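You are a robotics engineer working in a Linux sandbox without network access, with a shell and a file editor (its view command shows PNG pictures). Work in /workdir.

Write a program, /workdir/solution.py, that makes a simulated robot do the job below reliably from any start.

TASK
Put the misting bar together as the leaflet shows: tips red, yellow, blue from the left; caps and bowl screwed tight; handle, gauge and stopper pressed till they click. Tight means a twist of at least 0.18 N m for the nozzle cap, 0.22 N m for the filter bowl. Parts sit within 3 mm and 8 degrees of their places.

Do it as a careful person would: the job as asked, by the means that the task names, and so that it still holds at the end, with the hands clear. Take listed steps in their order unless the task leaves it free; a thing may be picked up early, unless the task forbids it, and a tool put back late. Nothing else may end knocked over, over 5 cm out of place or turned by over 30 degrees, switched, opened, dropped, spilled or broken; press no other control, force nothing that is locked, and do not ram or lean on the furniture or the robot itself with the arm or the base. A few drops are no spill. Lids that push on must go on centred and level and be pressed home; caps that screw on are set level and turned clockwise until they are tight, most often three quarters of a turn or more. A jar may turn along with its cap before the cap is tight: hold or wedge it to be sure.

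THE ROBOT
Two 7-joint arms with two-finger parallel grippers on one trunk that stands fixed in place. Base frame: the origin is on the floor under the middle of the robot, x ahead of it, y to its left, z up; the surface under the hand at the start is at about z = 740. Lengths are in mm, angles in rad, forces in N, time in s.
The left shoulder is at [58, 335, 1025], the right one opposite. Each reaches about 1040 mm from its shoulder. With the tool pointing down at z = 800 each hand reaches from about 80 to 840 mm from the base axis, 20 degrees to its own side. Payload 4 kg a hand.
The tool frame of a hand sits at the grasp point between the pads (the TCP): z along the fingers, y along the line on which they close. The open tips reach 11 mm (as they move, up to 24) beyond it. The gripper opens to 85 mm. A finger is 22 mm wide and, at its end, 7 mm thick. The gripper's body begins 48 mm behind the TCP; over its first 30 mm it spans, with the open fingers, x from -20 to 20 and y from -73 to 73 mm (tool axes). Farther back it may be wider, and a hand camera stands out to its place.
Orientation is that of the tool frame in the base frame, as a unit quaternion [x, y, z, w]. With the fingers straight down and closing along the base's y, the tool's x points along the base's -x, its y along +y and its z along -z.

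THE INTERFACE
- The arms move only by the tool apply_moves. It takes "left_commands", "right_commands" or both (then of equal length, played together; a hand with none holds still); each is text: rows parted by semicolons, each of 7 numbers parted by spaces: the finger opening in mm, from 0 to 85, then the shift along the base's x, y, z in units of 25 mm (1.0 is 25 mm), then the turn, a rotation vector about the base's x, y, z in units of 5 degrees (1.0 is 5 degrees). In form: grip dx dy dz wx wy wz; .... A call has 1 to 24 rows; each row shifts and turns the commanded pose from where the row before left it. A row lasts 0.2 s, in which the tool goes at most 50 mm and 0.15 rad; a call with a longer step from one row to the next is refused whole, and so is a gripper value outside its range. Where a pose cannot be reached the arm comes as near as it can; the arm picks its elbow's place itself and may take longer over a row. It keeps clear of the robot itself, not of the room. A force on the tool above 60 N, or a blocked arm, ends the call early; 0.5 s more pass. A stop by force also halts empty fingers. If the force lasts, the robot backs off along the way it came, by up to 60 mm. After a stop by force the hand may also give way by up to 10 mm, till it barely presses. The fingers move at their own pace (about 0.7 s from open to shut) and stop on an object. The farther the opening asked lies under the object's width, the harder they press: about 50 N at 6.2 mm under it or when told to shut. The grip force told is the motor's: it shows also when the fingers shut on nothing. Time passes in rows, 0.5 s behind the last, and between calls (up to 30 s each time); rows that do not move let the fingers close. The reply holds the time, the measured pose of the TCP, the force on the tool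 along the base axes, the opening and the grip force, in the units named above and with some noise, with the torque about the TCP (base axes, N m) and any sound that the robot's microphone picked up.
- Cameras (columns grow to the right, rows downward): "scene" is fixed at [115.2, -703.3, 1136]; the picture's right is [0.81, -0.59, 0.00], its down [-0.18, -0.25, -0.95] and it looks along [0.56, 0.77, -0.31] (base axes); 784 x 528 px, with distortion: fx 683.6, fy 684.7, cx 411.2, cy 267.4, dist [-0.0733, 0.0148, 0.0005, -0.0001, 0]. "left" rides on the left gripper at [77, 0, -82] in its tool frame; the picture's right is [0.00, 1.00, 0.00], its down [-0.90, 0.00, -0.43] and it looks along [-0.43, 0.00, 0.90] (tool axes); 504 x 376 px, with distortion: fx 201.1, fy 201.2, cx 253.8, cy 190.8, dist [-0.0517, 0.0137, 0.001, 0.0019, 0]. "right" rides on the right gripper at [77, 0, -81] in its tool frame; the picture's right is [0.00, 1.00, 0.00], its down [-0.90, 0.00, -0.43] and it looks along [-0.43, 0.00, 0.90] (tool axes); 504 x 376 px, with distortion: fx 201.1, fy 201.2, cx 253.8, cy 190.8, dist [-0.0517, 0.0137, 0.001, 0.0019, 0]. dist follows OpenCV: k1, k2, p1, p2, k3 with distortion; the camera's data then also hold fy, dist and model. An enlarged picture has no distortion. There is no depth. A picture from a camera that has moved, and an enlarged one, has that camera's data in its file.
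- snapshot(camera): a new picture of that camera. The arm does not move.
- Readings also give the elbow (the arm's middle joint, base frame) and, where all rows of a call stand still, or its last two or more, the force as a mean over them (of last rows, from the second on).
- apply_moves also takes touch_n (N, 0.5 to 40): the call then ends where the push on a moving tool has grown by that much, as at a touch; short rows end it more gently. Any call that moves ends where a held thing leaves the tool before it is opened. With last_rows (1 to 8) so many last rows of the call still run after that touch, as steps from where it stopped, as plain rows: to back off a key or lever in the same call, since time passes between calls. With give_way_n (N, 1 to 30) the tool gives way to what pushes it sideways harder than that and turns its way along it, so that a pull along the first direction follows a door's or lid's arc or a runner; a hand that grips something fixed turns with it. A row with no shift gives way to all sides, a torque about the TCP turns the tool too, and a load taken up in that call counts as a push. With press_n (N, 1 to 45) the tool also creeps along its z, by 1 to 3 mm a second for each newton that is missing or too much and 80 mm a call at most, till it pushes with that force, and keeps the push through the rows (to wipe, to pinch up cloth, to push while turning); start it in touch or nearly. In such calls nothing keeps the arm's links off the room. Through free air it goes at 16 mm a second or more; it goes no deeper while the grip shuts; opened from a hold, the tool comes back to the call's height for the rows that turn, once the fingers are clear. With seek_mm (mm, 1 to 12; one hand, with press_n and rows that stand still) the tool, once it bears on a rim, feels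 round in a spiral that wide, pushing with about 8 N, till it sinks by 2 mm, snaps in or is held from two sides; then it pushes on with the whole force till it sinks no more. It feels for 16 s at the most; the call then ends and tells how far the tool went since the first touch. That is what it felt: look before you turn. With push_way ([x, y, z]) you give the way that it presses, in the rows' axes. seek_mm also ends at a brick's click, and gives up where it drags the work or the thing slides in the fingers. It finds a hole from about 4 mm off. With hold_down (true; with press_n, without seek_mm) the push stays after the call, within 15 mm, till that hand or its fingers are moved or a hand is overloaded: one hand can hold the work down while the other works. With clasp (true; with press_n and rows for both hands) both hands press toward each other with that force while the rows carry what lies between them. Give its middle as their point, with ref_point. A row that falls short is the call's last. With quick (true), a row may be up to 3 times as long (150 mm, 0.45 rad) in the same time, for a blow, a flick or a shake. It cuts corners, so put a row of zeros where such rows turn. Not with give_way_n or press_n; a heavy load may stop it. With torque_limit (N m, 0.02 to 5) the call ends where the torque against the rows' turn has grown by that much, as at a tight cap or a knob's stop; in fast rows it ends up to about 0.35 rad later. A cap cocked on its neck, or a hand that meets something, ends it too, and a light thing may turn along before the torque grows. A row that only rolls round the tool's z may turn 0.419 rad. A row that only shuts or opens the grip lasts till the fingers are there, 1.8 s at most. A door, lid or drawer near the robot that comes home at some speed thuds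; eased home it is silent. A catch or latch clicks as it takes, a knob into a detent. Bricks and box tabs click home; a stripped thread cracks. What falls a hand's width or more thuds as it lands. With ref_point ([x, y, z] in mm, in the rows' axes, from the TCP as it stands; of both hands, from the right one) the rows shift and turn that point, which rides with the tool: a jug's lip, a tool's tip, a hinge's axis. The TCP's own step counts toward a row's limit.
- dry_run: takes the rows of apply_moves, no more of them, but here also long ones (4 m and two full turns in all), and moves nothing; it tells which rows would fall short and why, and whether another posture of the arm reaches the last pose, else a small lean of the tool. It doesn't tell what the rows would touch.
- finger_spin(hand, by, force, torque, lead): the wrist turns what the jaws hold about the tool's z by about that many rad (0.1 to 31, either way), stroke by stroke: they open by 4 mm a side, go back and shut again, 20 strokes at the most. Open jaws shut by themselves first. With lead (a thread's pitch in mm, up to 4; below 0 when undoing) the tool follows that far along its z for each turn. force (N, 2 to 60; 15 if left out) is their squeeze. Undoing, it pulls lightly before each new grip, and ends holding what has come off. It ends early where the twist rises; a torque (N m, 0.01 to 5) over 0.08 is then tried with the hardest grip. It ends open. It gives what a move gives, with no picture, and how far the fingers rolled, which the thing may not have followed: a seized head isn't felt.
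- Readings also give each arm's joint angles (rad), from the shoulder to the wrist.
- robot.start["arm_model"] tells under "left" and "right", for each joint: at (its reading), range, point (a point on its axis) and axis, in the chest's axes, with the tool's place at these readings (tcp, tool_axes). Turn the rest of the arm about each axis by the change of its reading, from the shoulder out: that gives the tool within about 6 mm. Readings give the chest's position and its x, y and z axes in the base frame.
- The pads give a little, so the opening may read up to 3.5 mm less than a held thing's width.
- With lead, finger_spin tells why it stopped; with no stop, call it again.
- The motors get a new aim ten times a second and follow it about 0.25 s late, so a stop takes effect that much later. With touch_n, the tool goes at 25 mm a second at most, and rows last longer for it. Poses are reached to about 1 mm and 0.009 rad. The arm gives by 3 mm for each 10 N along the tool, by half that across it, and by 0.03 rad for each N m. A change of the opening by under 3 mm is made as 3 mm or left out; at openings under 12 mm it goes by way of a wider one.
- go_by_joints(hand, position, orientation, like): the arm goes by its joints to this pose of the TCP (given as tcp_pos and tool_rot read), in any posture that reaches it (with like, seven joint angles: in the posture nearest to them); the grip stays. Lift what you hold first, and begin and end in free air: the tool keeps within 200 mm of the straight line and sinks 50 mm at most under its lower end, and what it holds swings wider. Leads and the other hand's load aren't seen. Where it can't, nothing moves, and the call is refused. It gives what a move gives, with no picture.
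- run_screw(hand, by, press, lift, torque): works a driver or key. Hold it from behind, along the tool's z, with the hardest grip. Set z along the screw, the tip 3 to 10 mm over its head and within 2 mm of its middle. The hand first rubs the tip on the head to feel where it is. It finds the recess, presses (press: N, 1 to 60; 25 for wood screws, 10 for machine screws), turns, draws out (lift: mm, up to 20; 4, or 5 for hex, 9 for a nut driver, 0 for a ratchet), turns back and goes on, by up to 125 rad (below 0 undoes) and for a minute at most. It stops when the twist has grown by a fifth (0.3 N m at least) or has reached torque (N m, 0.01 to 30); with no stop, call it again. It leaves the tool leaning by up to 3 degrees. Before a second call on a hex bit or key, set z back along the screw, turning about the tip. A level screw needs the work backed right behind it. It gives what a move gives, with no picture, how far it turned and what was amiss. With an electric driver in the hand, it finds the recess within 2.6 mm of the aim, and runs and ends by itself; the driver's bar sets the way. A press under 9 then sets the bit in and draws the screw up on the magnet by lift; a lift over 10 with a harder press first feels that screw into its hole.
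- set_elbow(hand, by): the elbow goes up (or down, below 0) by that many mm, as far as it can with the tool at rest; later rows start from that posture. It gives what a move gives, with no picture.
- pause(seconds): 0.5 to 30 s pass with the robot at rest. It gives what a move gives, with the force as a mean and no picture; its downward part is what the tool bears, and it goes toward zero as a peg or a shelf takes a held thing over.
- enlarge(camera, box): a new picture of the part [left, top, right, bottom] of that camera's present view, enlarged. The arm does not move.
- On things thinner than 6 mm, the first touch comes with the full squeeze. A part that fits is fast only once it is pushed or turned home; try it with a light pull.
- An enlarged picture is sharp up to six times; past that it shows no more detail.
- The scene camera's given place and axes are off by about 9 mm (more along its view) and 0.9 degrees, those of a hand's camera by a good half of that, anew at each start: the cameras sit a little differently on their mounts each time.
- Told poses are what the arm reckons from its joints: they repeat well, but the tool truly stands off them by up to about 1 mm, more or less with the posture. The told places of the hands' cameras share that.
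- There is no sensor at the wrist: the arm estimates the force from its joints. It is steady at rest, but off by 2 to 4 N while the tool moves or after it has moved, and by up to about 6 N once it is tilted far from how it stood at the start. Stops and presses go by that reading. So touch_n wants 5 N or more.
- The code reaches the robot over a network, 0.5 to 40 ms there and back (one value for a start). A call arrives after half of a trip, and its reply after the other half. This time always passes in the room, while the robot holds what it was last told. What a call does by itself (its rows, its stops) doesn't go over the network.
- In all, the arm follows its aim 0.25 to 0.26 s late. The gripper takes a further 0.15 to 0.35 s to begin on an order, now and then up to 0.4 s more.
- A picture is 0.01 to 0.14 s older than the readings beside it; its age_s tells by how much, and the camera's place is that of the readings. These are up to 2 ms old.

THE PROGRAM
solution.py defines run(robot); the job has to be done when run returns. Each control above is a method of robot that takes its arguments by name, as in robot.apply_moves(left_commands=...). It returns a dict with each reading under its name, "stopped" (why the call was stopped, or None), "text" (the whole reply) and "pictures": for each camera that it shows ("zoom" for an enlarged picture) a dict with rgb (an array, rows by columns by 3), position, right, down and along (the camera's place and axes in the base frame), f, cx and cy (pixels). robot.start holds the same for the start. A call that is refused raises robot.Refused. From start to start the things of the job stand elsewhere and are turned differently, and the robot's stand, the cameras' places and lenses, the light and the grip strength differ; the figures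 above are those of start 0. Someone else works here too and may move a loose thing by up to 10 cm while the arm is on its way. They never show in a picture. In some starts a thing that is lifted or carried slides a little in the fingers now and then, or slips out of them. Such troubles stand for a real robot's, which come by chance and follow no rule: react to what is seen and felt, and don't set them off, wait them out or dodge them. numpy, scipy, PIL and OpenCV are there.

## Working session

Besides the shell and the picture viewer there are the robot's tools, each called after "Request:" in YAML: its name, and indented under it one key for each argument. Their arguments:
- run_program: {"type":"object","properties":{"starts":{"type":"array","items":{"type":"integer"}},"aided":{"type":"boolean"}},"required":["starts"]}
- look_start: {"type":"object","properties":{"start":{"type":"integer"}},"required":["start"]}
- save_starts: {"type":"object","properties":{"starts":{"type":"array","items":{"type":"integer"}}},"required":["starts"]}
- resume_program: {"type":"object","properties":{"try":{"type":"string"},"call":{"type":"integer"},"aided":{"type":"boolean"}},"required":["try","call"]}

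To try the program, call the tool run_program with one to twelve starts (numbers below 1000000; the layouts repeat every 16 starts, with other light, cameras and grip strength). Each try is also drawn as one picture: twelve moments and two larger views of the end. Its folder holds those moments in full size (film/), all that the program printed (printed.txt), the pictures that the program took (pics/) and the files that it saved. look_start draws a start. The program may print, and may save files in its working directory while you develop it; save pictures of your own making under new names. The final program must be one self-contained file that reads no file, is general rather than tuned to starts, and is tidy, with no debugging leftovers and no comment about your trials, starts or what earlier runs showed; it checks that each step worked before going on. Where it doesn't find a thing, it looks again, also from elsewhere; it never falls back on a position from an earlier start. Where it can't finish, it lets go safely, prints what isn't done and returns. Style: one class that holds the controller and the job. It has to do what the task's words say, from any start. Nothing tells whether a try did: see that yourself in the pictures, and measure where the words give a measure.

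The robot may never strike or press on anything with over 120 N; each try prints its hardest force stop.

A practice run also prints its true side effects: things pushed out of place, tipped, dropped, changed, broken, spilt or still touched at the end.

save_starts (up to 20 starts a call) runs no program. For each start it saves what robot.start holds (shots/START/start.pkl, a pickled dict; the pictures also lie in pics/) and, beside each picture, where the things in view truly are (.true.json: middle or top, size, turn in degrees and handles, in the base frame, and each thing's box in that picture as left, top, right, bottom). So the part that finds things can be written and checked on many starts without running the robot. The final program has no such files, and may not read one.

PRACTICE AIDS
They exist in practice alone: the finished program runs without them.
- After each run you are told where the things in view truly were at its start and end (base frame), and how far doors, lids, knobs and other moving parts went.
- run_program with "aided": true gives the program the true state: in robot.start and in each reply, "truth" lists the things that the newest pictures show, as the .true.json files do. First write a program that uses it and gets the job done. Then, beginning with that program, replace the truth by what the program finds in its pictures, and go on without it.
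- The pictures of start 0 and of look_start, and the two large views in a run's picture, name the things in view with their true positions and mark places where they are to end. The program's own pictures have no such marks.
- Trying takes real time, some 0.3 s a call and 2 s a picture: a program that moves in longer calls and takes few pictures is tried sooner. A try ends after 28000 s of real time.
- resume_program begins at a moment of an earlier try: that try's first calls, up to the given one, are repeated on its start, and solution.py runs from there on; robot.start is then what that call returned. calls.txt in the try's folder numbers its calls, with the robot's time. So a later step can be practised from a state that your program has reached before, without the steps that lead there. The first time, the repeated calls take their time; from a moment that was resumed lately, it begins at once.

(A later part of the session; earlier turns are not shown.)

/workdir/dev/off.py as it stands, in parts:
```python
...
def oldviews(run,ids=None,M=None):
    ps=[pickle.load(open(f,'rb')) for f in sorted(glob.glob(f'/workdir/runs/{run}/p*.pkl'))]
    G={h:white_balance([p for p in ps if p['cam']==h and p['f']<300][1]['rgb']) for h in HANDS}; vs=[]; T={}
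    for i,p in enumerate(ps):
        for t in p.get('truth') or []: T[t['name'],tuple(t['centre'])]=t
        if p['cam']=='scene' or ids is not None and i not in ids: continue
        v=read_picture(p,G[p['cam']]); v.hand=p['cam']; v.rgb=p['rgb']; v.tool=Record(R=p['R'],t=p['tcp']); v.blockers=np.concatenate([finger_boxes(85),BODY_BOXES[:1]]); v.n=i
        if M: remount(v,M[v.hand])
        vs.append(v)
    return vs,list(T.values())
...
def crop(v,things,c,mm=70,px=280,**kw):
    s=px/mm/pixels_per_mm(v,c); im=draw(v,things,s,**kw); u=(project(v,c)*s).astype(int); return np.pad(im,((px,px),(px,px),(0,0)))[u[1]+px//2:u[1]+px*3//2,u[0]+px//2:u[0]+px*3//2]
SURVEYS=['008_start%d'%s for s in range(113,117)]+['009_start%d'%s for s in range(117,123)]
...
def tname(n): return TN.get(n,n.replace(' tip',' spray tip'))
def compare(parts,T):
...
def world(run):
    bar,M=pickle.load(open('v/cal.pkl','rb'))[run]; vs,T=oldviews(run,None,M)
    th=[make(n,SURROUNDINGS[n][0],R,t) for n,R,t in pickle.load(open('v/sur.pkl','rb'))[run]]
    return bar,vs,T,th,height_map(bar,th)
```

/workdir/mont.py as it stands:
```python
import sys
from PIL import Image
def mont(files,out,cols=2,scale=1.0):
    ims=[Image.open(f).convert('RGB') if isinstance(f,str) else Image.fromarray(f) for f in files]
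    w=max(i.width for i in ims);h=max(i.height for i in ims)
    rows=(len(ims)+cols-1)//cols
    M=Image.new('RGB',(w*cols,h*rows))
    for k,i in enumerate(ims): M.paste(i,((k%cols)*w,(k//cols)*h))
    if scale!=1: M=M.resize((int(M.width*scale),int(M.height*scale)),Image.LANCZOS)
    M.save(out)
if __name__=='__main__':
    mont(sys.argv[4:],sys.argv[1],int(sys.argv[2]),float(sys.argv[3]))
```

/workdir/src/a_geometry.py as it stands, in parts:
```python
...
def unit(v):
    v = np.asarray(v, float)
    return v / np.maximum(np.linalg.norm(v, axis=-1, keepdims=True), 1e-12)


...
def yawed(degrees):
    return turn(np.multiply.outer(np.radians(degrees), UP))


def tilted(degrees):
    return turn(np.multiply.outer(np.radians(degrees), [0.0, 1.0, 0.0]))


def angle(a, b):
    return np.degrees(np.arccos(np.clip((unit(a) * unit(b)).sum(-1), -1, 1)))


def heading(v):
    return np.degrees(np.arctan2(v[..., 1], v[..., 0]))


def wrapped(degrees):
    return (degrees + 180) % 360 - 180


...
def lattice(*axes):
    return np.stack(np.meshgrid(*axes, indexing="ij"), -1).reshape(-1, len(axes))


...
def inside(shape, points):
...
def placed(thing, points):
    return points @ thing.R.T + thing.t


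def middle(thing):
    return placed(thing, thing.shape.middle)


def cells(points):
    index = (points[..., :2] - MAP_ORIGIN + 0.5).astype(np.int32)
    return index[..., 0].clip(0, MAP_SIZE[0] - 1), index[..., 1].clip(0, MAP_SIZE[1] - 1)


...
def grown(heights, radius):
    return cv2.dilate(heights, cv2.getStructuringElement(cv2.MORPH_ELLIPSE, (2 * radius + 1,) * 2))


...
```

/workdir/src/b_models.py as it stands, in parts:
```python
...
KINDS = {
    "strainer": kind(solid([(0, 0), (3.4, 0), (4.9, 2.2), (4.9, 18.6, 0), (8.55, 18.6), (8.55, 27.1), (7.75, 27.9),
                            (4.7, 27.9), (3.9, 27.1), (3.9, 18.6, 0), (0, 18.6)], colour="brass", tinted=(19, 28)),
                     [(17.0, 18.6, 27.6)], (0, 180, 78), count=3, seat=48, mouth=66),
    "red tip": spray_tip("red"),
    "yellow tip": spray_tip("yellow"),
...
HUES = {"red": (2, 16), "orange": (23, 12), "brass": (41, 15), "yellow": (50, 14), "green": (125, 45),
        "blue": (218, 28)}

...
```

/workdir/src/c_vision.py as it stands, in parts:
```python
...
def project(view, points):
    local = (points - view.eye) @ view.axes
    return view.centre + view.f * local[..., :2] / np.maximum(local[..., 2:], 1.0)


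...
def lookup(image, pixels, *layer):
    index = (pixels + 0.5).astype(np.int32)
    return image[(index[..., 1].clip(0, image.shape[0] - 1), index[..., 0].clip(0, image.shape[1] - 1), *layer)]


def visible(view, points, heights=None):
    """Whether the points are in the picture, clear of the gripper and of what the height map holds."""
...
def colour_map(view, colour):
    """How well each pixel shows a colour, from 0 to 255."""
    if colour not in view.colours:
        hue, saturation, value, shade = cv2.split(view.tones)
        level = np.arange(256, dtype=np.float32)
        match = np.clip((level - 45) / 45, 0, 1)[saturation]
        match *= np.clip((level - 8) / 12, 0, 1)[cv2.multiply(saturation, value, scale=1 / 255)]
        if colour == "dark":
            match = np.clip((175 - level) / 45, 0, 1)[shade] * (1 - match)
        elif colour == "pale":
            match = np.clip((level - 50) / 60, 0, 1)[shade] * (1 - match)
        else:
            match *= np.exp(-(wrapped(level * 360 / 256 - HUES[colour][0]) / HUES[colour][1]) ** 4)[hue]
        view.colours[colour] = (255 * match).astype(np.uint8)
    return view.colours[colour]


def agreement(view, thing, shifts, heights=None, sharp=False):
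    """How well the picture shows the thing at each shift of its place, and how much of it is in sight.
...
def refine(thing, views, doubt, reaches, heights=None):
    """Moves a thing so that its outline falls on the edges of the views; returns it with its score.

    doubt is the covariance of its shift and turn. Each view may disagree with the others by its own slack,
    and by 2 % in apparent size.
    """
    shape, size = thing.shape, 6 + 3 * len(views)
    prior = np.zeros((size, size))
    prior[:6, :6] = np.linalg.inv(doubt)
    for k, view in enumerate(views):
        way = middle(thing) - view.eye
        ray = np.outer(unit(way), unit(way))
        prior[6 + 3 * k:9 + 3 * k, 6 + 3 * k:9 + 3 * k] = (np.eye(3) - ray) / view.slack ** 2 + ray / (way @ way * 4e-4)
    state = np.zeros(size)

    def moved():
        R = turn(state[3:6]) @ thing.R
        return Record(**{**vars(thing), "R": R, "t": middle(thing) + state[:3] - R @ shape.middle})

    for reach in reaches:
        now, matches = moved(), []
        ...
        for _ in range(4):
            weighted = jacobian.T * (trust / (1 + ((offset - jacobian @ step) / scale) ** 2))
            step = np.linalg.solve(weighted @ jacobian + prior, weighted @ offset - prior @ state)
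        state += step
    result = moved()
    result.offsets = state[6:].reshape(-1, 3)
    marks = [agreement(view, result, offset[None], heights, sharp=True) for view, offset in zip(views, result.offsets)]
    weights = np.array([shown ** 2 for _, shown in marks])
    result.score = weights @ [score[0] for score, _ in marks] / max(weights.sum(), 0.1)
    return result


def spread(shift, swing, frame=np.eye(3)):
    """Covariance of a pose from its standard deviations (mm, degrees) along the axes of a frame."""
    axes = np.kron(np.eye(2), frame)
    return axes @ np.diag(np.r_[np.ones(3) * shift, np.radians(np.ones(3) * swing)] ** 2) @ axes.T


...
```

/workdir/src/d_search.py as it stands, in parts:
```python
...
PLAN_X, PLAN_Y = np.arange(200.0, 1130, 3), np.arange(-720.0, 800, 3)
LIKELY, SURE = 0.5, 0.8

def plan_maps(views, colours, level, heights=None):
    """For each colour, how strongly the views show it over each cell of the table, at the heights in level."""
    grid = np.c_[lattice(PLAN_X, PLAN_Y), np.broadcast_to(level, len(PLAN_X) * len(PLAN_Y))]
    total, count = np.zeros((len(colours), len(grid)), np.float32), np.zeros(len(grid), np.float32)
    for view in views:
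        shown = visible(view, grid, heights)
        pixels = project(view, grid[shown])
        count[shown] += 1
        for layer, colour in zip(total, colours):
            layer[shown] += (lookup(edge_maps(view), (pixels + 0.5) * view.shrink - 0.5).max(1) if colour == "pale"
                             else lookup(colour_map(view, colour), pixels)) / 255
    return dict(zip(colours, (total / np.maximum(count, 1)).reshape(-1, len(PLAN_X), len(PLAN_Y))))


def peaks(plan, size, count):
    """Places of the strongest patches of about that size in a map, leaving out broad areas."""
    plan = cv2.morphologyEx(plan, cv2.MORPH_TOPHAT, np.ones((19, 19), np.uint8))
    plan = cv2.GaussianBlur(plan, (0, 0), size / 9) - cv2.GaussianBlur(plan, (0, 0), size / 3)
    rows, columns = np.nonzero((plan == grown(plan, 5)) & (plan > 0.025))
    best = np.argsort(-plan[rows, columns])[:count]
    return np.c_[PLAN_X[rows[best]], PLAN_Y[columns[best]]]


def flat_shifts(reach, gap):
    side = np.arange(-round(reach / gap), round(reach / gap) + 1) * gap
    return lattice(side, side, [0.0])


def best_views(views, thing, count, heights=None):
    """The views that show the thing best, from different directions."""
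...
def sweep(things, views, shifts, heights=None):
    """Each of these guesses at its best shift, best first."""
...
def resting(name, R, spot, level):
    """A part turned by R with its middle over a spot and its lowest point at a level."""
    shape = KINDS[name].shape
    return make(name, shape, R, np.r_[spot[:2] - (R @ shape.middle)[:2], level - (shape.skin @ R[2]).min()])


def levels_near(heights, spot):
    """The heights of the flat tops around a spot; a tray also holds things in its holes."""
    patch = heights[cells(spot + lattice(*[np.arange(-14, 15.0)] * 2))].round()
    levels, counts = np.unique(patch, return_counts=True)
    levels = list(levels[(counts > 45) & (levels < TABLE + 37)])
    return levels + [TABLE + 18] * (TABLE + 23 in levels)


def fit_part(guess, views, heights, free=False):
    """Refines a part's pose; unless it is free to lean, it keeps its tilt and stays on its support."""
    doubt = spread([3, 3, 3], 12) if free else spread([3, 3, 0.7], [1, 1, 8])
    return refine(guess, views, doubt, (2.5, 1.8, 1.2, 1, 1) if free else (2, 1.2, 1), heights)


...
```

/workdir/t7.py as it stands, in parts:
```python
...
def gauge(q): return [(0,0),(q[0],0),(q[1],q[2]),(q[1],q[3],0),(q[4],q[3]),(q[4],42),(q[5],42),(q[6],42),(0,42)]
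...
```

View /workdir/v/a.png

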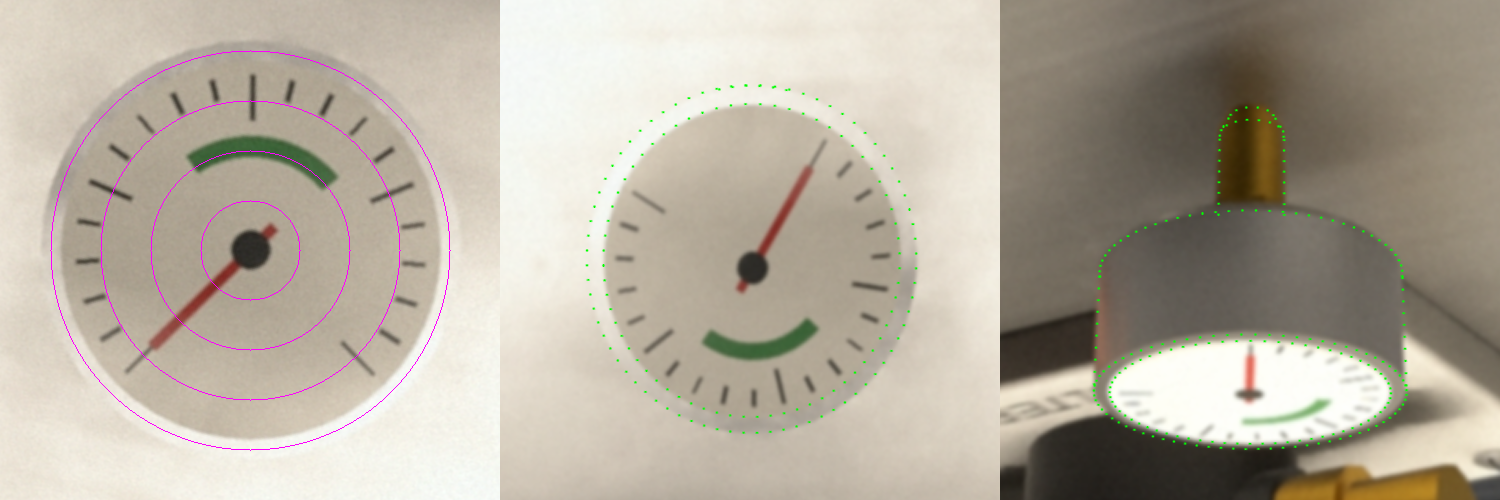

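```bash
cd /workdir; python3 - <<'E'
d=open('src/d_search.py').read()
d=d[:d.index('def fit_part')]+'''def read_dial(gauge, views):
    """Turns a gauge so that its x axis points up the dial, and weighs the dial's print into its score."""
    flat = lattice(*[np.arange(-13, 13.1, 0.65)] * 2)
    flat = np.c_[flat, np.full(len(flat), 42.0)][np.linalg.norm(flat, axis=1) < 13]
    turns = yawed(np.arange(0, 360, 2.5))
    local = flat @ turns
    radius, bearing = np.linalg.norm(flat[:, :2], axis=1), heading(local)
    arc = np.hypot(radius - 10.35, np.maximum(np.abs(bearing + 8) - 38, 0) / 5.5) - 1
    needle = radius * np.sin(np.radians(np.minimum(np.abs(wrapped(bearing - 135)), 90))) - 0.2
    ink = np.clip(0.5 - np.minimum(np.minimum(arc, needle), radius - 2) / 2, 0, 1)
    matches = []
    for view, offset in zip(views, gauge.offsets):
        points = placed(gauge, flat) + offset
        if angle(gauge.R[:, 2], view.eye - points[0]) < 65 and visible(view, points[::20]).mean() > 0.85:
            grey = lookup(view.soft, project(view, points)).sum(1, float)
            matches.append(unit(ink - ink.mean(1, keepdims=True)) @ unit(grey.mean() - grey))
    match = np.mean(matches, 0) if matches else np.array([gauge.score - 0.1])
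    gauge.R = gauge.R @ turns[match.argmax()]
    gauge.score = min(0.45 * gauge.score + 0.62 * match.max(), 1)


def fit_part(guess, views, heights, doubt, reaches=(2.5, 1.8, 1.2, 1, 1)):
    part = refine(guess, views, doubt, reaches, heights)
    if part.name == "gauge":
        read_dial(part, views)
    return part


def identify(name, spot, views, heights, tilts):
    """The pose in which a part of this kind near a spot explains the views best, or None.

    At one of its rests a part keeps its tilt and stays on its support; at other tilts it leans freely.
    """
    model, levels = KINDS[name], levels_near(heights, spot)
    views = best_views(views, resting(name, np.eye(3), spot, max(levels, default=TABLE)), 3, heights)
    if not (levels and views and tilts):
        return None
    free = tilts[0] not in model.rests
    turns = [yawed(yaw) @ tilted(tilt) for tilt in tilts
             for yaw in range(0, 1 if model.round and tilt % 180 == 0 else 360, 30 if free else 15)]
    guesses = [resting(name, R, spot, level) for R in turns for level in (levels[:1] if free else levels)]
    shifts = flat_shifts(12 + 15 * (model.shape.span > 60), 1.5)
    if len(guesses) > 6:
        guesses, shifts = sweep(guesses, views[:1], shifts, heights)[:6], flat_shifts(4.5, 1.5)
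    guesses = [guess for guess in sweep(guesses, views, shifts, heights)[:3] if guess.score > 0.35]
    doubt = spread(3, 12) if free else spread([3, 3, 0.7], [1, 1, 8])
    part = max((fit_part(guess, views, heights, doubt) for guess in guesses if guess.score > guesses[0].score - 0.1),
               key=lambda part: part.score, default=None)
    if part:
        part.score *= min(0.7 + 0.2 * part.evidence, 1) - 0.03 * free
    return part


def overlapping(a, b):
    core = placed(a, 0.8 * a.shape.few + 0.2 * a.shape.middle)
    return inside(b.shape, (core - b.t) @ b.R).mean() > 0.05 or np.linalg.norm(middle(a) - middle(b)) < 12


def find_parts(views, known, heights):
    """The parts that the views show besides the known ones: first those at their usual rest, then the others."""
    parts, found = list(known), []

    def wanted(name):
        return KINDS[name].count - sum(part.name == name for part in parts)

    names = [name for name in KINDS if wanted(name) > 0]
    support = heights[cells(lattice(PLAN_X, PLAN_Y))]
    open_ground = grown(support.reshape(len(PLAN_X), -1), 1) < TABLE + 37
    plans = plan_maps(views, sorted({KINDS[name].shape.colour for name in names}),
                      np.minimum(support + 12, TABLE + 38), heights)
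    for stage, needed in enumerate((0.68, 0.68, 0.68, LIKELY)):
        for name in names:
            model = KINDS[name]
            tilts = (model.rests[:1], model.rests[1:], LEANS, ())[stage]
            if wanted(name) > 0:
                spots = peaks(plans[model.shape.colour] * open_ground, min(model.shape.span / 2, 30))
                spots = [spot for spot in spots
                         if all(np.linalg.norm(spot - middle(part)[:2]) > part.shape.span / 2.5 for part in parts)]
                count = 30 if name == "gauge" and not stage else wanted(name) + (7, 3, 2, 0)[stage]
                found += filter(None, (identify(name, spot, views, heights, tilts) for spot in spots[:count]))
        for part in sorted(found, key=lambda part: -part.score):
            if part.score > needed and wanted(part.name) > 0 and not any(overlapping(part, other) for other in parts):
                parts.append(part)
    return parts[len(known):]


'''
d=d.replace('def peaks(plan, size, count):','def peaks(plan, size):').replace('''np.argsort(-plan[rows, columns])[:count]''','np.argsort(-plan[rows, columns])').replace('16, 12)','16)[:12]')
d=d.replace('LIKELY, SURE = 0.5, 0.8','LEANS = (25, 55, 125)\nLIKELY, SURE = 0.55, 0.8')
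open('src/d_search.py','w').write(d)
c=open('src/c_vision.py').read()
c=c.replace('(way @ way * 4e-4)','(way @ way * 1e-4)').replace('and by 2 % in','and by 1 % in')
c=c.replace('''    result.score = weights @''','''    result.evidence = weights.sum()
    result.score = weights @''')
open('src/c_vision.py','w').write(c)
E
cat > t18.py <<'E'
exec(open('dev/off.py').read())
for run in SURVEYS:
    bar,vs,T,th,H=world(run); tiles=[v for v in vs if v.f>300]
    t0=time.time(); parts=find_parts(tiles,[],H); print(run,'%.1f'%(time.time()-t0),compare(parts,T))
    for p in parts:
        if p.name=='gauge': print('    gauge yaw',heading(p.R[:,0])-90,[t['yaw'] for t in T if 'pressure' in t['name']])
E
python3 t18.py
```

```text
008_start113 10.8 cart 0.84, cap 0.84, hand 0.84, stop 0.82, cap 0.81, cap 0.80, gaug 0.79, stra 0.79, stra 0.78, stra 0.77, bowl 0.75, blue 0.74, gree 0.73, yell 0.72, ring 0.69, red  0.78
    gauge yaw -167.4026452958875 [-167.0]
008_start114 11.3 hand 0.86, cart 0.85, cap 0.85, stra 0.81, cap 0.80, stra 0.80, stra 0.79, stop 0.79, blue 0.79, cap 0.78, gree 0.77, yell 0.74, bowl 0.74, ring 0.73, red  0.69, !!MISSING gauge
008_start115 12.5 hand 0.86, cap 0.85, stra 0.84, stop 0.84, cart 0.81, stra 0.80, cap 0.80, yell 0.79, stra 0.78, cap 0.77, gree 0.74, blue 0.74, bowl 0.71, ring 0.70, red  0.81, !!gauge 0.66 e[138. -61.   8.] tilt 128/0
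    gauge yaw -92.70721781668819 [86.0]
008_start116 12.5 hand 0.88, stop 0.83, stra 0.82, stra 0.82, cart 0.81, blue 0.80, yell 0.79, red  0.78, cap 0.78, cap 0.78, bowl 0.74, gree 0.74, ring 0.73, cap 0.73, stra 0.74, !!MISSING gauge
009_start117 14.1 !!handle 0.86 e[6. 3. 0.] tilt 1/0, cart 0.86, stop 0.86, cap 0.82, stra 0.82, cap 0.82, yell 0.79, cap 0.79, blue 0.78, stra 0.78, stra 0.78, gree 0.75, red  0.74, ring 0.72, bowl 0.60, !!MISSING gauge
009_start118 9.5 gaug 0.85, stop 0.85, stra 0.83, cap 0.83, cart 0.81, cap 0.81, cap 0.80, stra 0.79, hand 0.79, stra 0.78, blue 0.76, yell 0.74, bowl 0.72, ring 0.72, gree 0.71, red  0.66
    gauge yaw -239.83530526057302 [121.0]
009_start119 13.9 hand 0.91, stop 0.85, cap 0.84, cart 0.82, stra 0.82, cap 0.81, red  0.77, blue 0.76, stra 0.76, yell 0.76, cap 0.75, gree 0.74, ring 0.73, stra 0.70, bowl 0.61, !!MISSING gauge
009_start120 14.3 stra 0.83, hand 0.82, stop 0.82, stra 0.81, cap 0.81, stra 0.78, cap 0.78, cap 0.78, red  0.71, gree 0.71, bowl 0.70, ring 0.68, blue 0.78, yell 0.66, !!MISSING cartridge, !!MISSING gauge
009_start121 11.7 stra 0.85, cap 0.84, cap 0.83, stop 0.83, cap 0.82, stra 0.82, yell 0.81, cart 0.81, stra 0.81, blue 0.79, bowl 0.78, hand 0.78, gree 0.76, red  0.74, ring 0.69, !!MISSING gauge
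009_start122 10.5 stop 0.89, gaug 0.88, hand 0.87, cap 0.85, stra 0.82, stra 0.81, cart 0.81, stra 0.80, red  0.80, cap 0.80, cap 0.79, yell 0.77, gree 0.77, blue 0.77, bowl 0.74, ring 0.72
    gauge yaw -237.38183261686007 [121.0]
```

```bash
cd /workdir; python3 - <<'E'
d=open('src/d_search.py').read()
old=d[d.index('        for layer, colour in zip(total'):d.index('    return dict(zip(colours')]
d=d.replace(old,'''        for layer, colour in zip(total, colours):
            layer[shown] += lookup(colour_map(view, colour), pixels) / 255
''')
old=d[d.index("    plans = plan_maps(views, sorted("):d.index("    for stage, needed")]
d=d.replace(old,'''    colours = {KINDS[name].shape.colour for name in names} - {"pale"} | {"brass"}
    plans = plan_maps(views, sorted(colours), np.minimum(support + 12, TABLE + 38), heights)
    if "gauge" in names:
        plans["pale"] = 2 * plan_maps(views, ["dial"], support + 40, heights)["dial"] + plans["brass"] / 4
''')
d=d.replace('''                count = 30 if name == "gauge" and not stage else wanted(name) + (7, 3, 2, 0)[stage]
''','''                count = wanted(name) + (7, 3, 2, 0)[stage]
''')
d=d.replace("min(model.shape.span / 2, 30))","25 if model.shape.colour == \"dark\" else 15)")
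open('src/d_search.py','w').write(d)
c=open('src/c_vision.py').read()
c=c.replace('''        match = np.clip((level - 45) / 45, 0, 1)[saturation]
''','''        match = np.clip((level - 12) / 30 if colour == "dial" else (level - 45) / 45, 0, 1)[saturation]
''')
open('src/c_vision.py','w').write(c)
b=open('src/b_models.py').read()
b=b.replace('''"blue": (218, 28)}''','''"dial": (115, 45), "blue": (218, 28)}''')
open('src/b_models.py','w').write(b)
E
python3 t18.py | sed -E 's/ [a-z ]{4} 0\.[7-9][0-9],//g'
cat > t20.py <<'E'
exec(open('dev/off.py').read())
ims=[]
for run,n in(('009_start120','cartridge'),('009_start117','bowl'),('009_start119','bowl'),('009_start120','yellow tip'),('009_start118','red tip'),('009_start120','ring'),('008_start114','red tip'),('009_start119','strainer')):
    bar,vs,T,th,H=world(run); tiles=[v for v in vs if v.f>300]
    p=min((identify(n,np.array(t['centre'][:2]),tiles,H,(t['tilt'],)) for t in T if t['name']==tname(n)),key=lambda p:p.score); V=best_views(tiles,p,3,H)
    print(run,compare([p],T)[:40].split('!!MISS')[0],np.array([agreement(v,p,o[None],H,True)[0][0] for v,o in zip(V,p.offsets)]),p.offsets.round(1).tolist())
    ims+=([crop(v,[p],middle(p),p.shape.span*1.3,230) for v in V]+[np.zeros((200,200,3),np.uint8)]*3)[:3]
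mont(ims,'v/a.png',6)
E
python3 t20.py
```

```text
008_start113 11.4 cap 0.84, cap 0.81, cap 0.80, red  0.78
    gauge yaw -167.4026452958875 [-167.0]
008_start114 12.7 cap 0.85, cap 0.80, cap 0.78, red  0.69, !!MISSING gauge
008_start115 11.7 cap 0.85, cap 0.80, cap 0.77, red  0.81
    gauge yaw 85.15258633955966 [86.0]
008_start116 12.6 cap 0.78, cap 0.78, cap 0.73, stra 0.74
    gauge yaw -160.01040453038013 [-161.0]
009_start117 13.8 !!handle 0.86 e[6. 3. 0.] tilt 1/0, cap 0.82, cap 0.82, cap 0.79, bowl 0.60
    gauge yaw -207.6507328170925 [152.0]
009_start118 12.3 cap 0.83, cap 0.81, cap 0.80, red  0.66
    gauge yaw -239.83530526057302 [121.0]
009_start119 13.7 cap 0.84, cap 0.81, cap 0.75, bowl 0.61
    gauge yaw -237.6130754050073 [121.0]
009_start120 14.4 cap 0.81, cap 0.78, cap 0.78, ring 0.69, yell 0.66, !!MISSING cartridge
    gauge yaw -117.42805573141895 [-118.0]
009_start121 10.3 cap 0.84, cap 0.83, cap 0.82, ring 0.69
    gauge yaw -149.91738318829923 [-152.0]
009_start122 11.0 cap 0.85, cap 0.80, cap 0.79, ring 0.73
    gauge yaw -237.38183261686007 [121.0]
009_start120 cart 0.69,  [0.69 0.68 0.79] [[0.3, 0.1, -0.2], [-0.1, -0.3, 0.0], [-1.2, -0.1, 1.1]]
009_start117 bowl 0.60,  [0.63 0.63 0.53] [[-0.2, 1.0, -2.1], [-0.4, 0.6, -6.1], [-0.1, -1.6, -4.5]]
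009_start119 bowl 0.71,  [0.75 0.65 0.71] [[-0.5, -0.8, -4.9], [0.4, 3.0, -6.4], [0.5, -2.8, -2.6]]
009_start120 yell 0.67,  [0.67 0.71 0.67] [[-0.1, 0.5, -0.1], [0.7, -0.3, -2.3], [1.0, -0.9, -1.3]]
009_start118 red  0.67,  [0.75] [[0.7, 0.1, -1.6]]
009_start120 ring 0.69,  [0.76 0.63 0.68] [[-0.3, 0.2, 1.9], [2.0, 2.3, -2.8], [0.8, -0.1, -1.4]]
008_start114 red  0.69,  [0.79 0.77 0.51] [[0.7, -0.6, -1.6], [0.9, -1.2, -0.9], [-0.3, -0.1, -0.2]]
009_start119 stra 0.70,  [0.52 0.78 0.79] [[-0.2, -0.6, 2.0], [0.6, -0.3, -0.9], [0.5, -0.5, -1.3]]
```

View /workdir/v/a.png

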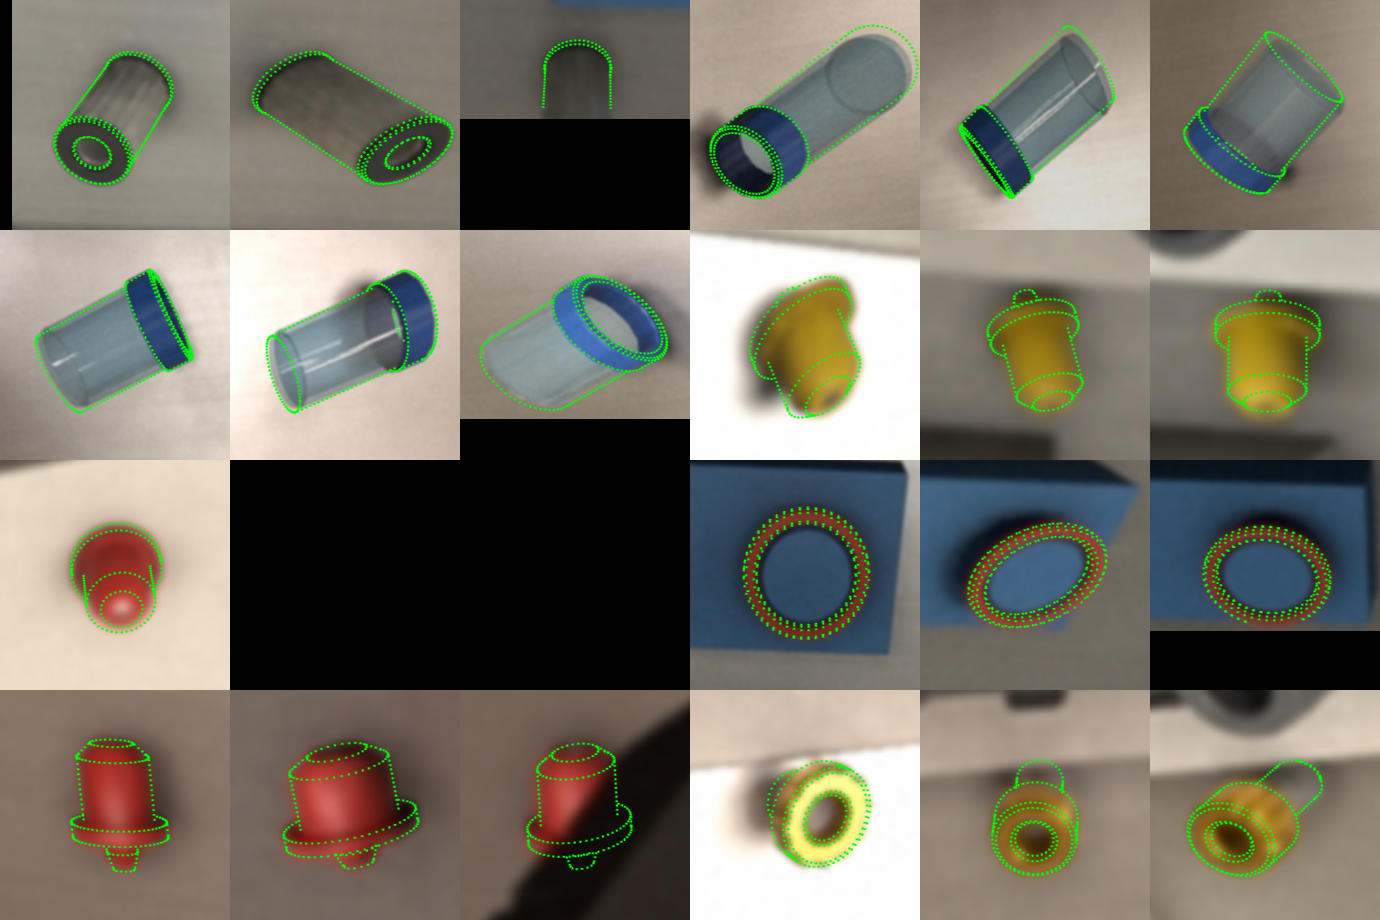

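```bash
cd /workdir; python3 - <<'E'
c=open('src/c_vision.py').read()
old=c[c.index('        match = np.clip((level - 12)'):c.index("        view.colours[colour] = (255")]
c=c.replace(old,'''        match = np.clip((level - 45) / 45, 0, 1)[saturation]
        match *= np.clip((level - 8) / 12, 0, 1)[cv2.multiply(saturation, value, scale=1 / 255)]
        if colour == "dark":
            match = np.clip((205 - level) / 70, 0, 1)[shade] * (1 - match)
        elif colour == "pale":
            match = np.clip((level - 50) / 60, 0, 1)[shade] * (1 - match)
        elif colour == "green line":
            ratio = view.soft[..., 1].astype(np.float32) / view.soft[..., 0]
            lines = cv2.morphologyEx(ratio, cv2.MORPH_TOPHAT, np.ones((int(7 / view.shrink) | 1,) * 2, np.uint8))
            match = np.clip((lines - 0.02) / 0.06, 0, 1)
        else:
            match *= np.exp(-(wrapped(level * 360 / 256 - HUES[colour][0]) / HUES[colour][1]) ** 4)[hue]
''')
open('src/c_vision.py','w').write(c)
b=open('src/b_models.py').read()
b=b.replace('''"dial": (115, 45), ''','')
open('src/b_models.py','w').write(b)
d=open('src/d_search.py').read()
d=d.replace('''2 * plan_maps(views, ["dial"], support + 40, heights)["dial"]''','''2 * plan_maps(views, ["green line"], support + 40, heights)["green line"]''')
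open('src/d_search.py','w').write(d)
E
sed -i 's/v.blockers=np.concatenate(\[finger_boxes(85),BODY_BOXES\[:1\]\])/v.blockers=np.concatenate([finger_boxes(85),BODY_BOXES[:1]])+[-2,2]/' dev/off.py
cat > t18.py <<'E'
exec(open('dev/off.py').read())
for run in SURVEYS:
    bar,vs,T,th,H=world(run); tiles=[v for v in vs if v.f>300]
    t0=time.time(); parts=find_parts(tiles,[],H); print(run,'%.1f'%(time.time()-t0),[s for s in compare(parts,T).split(', ') if '!' in s or float(s[-4:])<.7])
E
python3 t18.py
```

```text
008_start113 10.8 []
008_start114 12.5 ['!!MISSING gauge']
008_start115 11.5 ['blue 0.69']
008_start116 11.6 []
009_start117 12.6 ['!!handle 0.86 e[6. 3. 0.] tilt 1/0', 'bowl 0.60']
009_start118 10.9 ['red  0.66']
009_start119 14.5 ['bowl 0.61']
009_start120 14.3 ['ring 0.68', 'yell 0.66', '!!MISSING cartridge']
009_start121 9.7 []
009_start122 10.1 []
```

```bash
cd /workdir; cat > t20.py <<'E'
exec(open('dev/off.py').read())
ims=[]
for run,n,col,dz in(('008_start114','gauge','green line',40),('009_start120','cartridge','dark',12)):
    bar,vs,T,th,H=world(run); tiles=[v for v in vs if v.f>300]
    support = H[cells(lattice(PLAN_X, PLAN_Y))]; og=grown(support.reshape(len(PLAN_X), -1), 1) < TABLE + 37
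    pl=plan_maps(tiles,[col],support+dz,H)[col]*og; t=[t for t in T if t['name']==tname(n)][0]
    pk=peaks(pl*(2 if dz>20 else 1),15 if dz>20 else 25); print(t['centre'],pk[:30].tolist())
    im=cv2.resize(np.dstack([(pl*255).clip(0,255).astype(np.uint8)]*3),None,fx=1.5,fy=1.5)
    for k,p in enumerate(pk[:40]): cv2.putText(im,str(k),(int((p[1]-PLAN_Y[0])/2),int((p[0]-PLAN_X[0])/2)),0,.35,(255,0,0))
    ims.append(im)
mont(ims,'v/a.png',2)
E
python3 t20.py
```

```text
[662.0, -91.0, 761.0] [[767.0, 771.0], [680.0, 762.0], [698.0, 759.0], [632.0, 768.0], [656.0, 765.0], [599.0, 774.0], [575.0, 786.0], [815.0, 738.0], [821.0, 783.0], [785.0, 735.0], [725.0, 729.0], [800.0, 777.0], [701.0, 732.0], [716.0, 798.0], [659.0, -105.0], [521.0, 270.0], [746.0, -417.0], [758.0, -15.0], [653.0, -516.0], [734.0, -96.0], [764.0, 27.0], [617.0, -339.0], [737.0, 6.0], [875.0, -45.0], [878.0, -21.0], [554.0, -402.0], [734.0, -156.0], [695.0, -84.0], [632.0, -471.0], [734.0, -39.0]]
[787.0, 121.0, 769.0] [[680.0, -57.0], [620.0, -420.0], [491.0, -447.0], [1058.0, 579.0], [239.0, 222.0], [884.0, 594.0], [434.0, 636.0], [959.0, 588.0], [920.0, 591.0], [992.0, 585.0], [845.0, 597.0], [815.0, 600.0], [785.0, 600.0], [743.0, 603.0], [704.0, 606.0], [668.0, 609.0], [236.0, 132.0], [608.0, 618.0], [239.0, 300.0], [512.0, 624.0], [533.0, 624.0], [266.0, -609.0], [779.0, 120.0], [812.0, 96.0], [410.0, 744.0], [812.0, 174.0], [623.0, -222.0], [413.0, 777.0], [557.0, -273.0], [695.0, 93.0]]
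```

View /workdir/v/a.png

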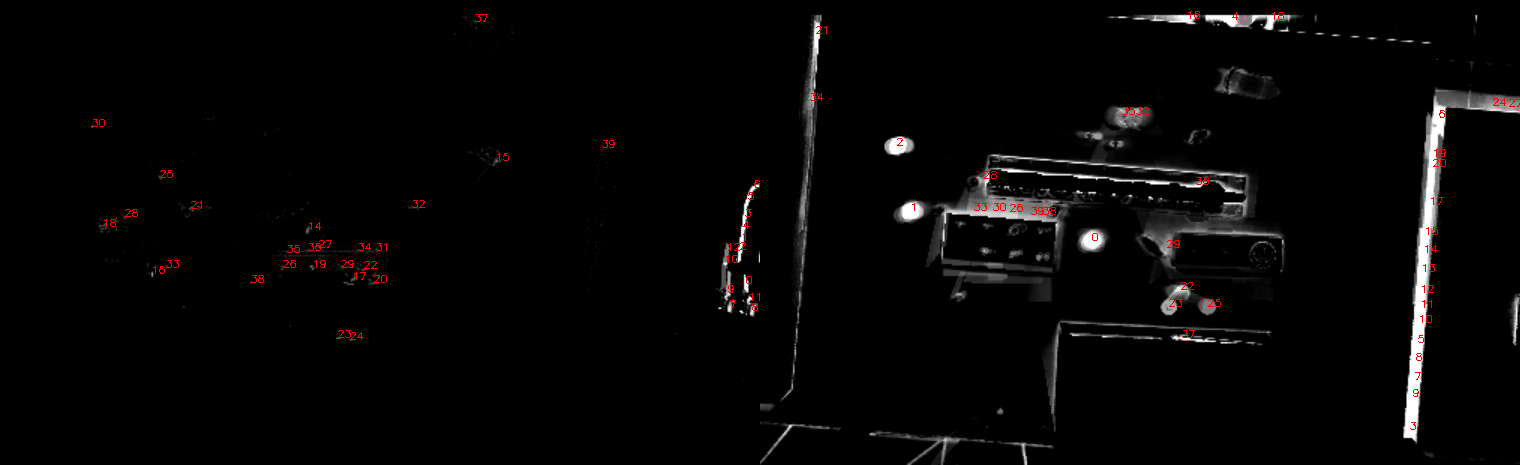

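```bash
cd /workdir; python3 - <<'E'
d=open('src/d_search.py').read()
d=d.replace('''    """Places of the strongest patches of about that size in a map, leaving out broad areas."""
    plan = cv2.morphologyEx(plan, cv2.MORPH_TOPHAT, np.ones((19, 19), np.uint8))
''','''    """Places of the patches of about that size in a map, strongest first, leaving out long and broad areas."""
    plan = np.minimum(*(cv2.morphologyEx(plan, cv2.MORPH_TOPHAT, np.ones(line, np.uint8))
                        for line in ((1, 25), (25, 1))))
''')
d=d.replace('''                count = wanted(name) + (7, 3, 2, 0)[stage]
''','''                count = 30 if tilts == (0,) and model.round else wanted(name) + (6, 3, 2, 0)[stage]
''')
open('src/d_search.py','w').write(d)
E
python3 t18.py
```

```text
008_start113 12.1 []
008_start114 10.5 []
008_start115 12.6 ['blue 0.69']
008_start116 14.4 []
009_start117 14.1 ['!!handle 0.86 e[6. 3. 0.] tilt 1/0', 'bowl 0.60']
009_start118 13.2 ['red  0.66']
009_start119 12.1 []
009_start120 14.0 ['ring 0.68', 'yell 0.66']
009_start121 12.1 []
009_start122 12.2 []
```

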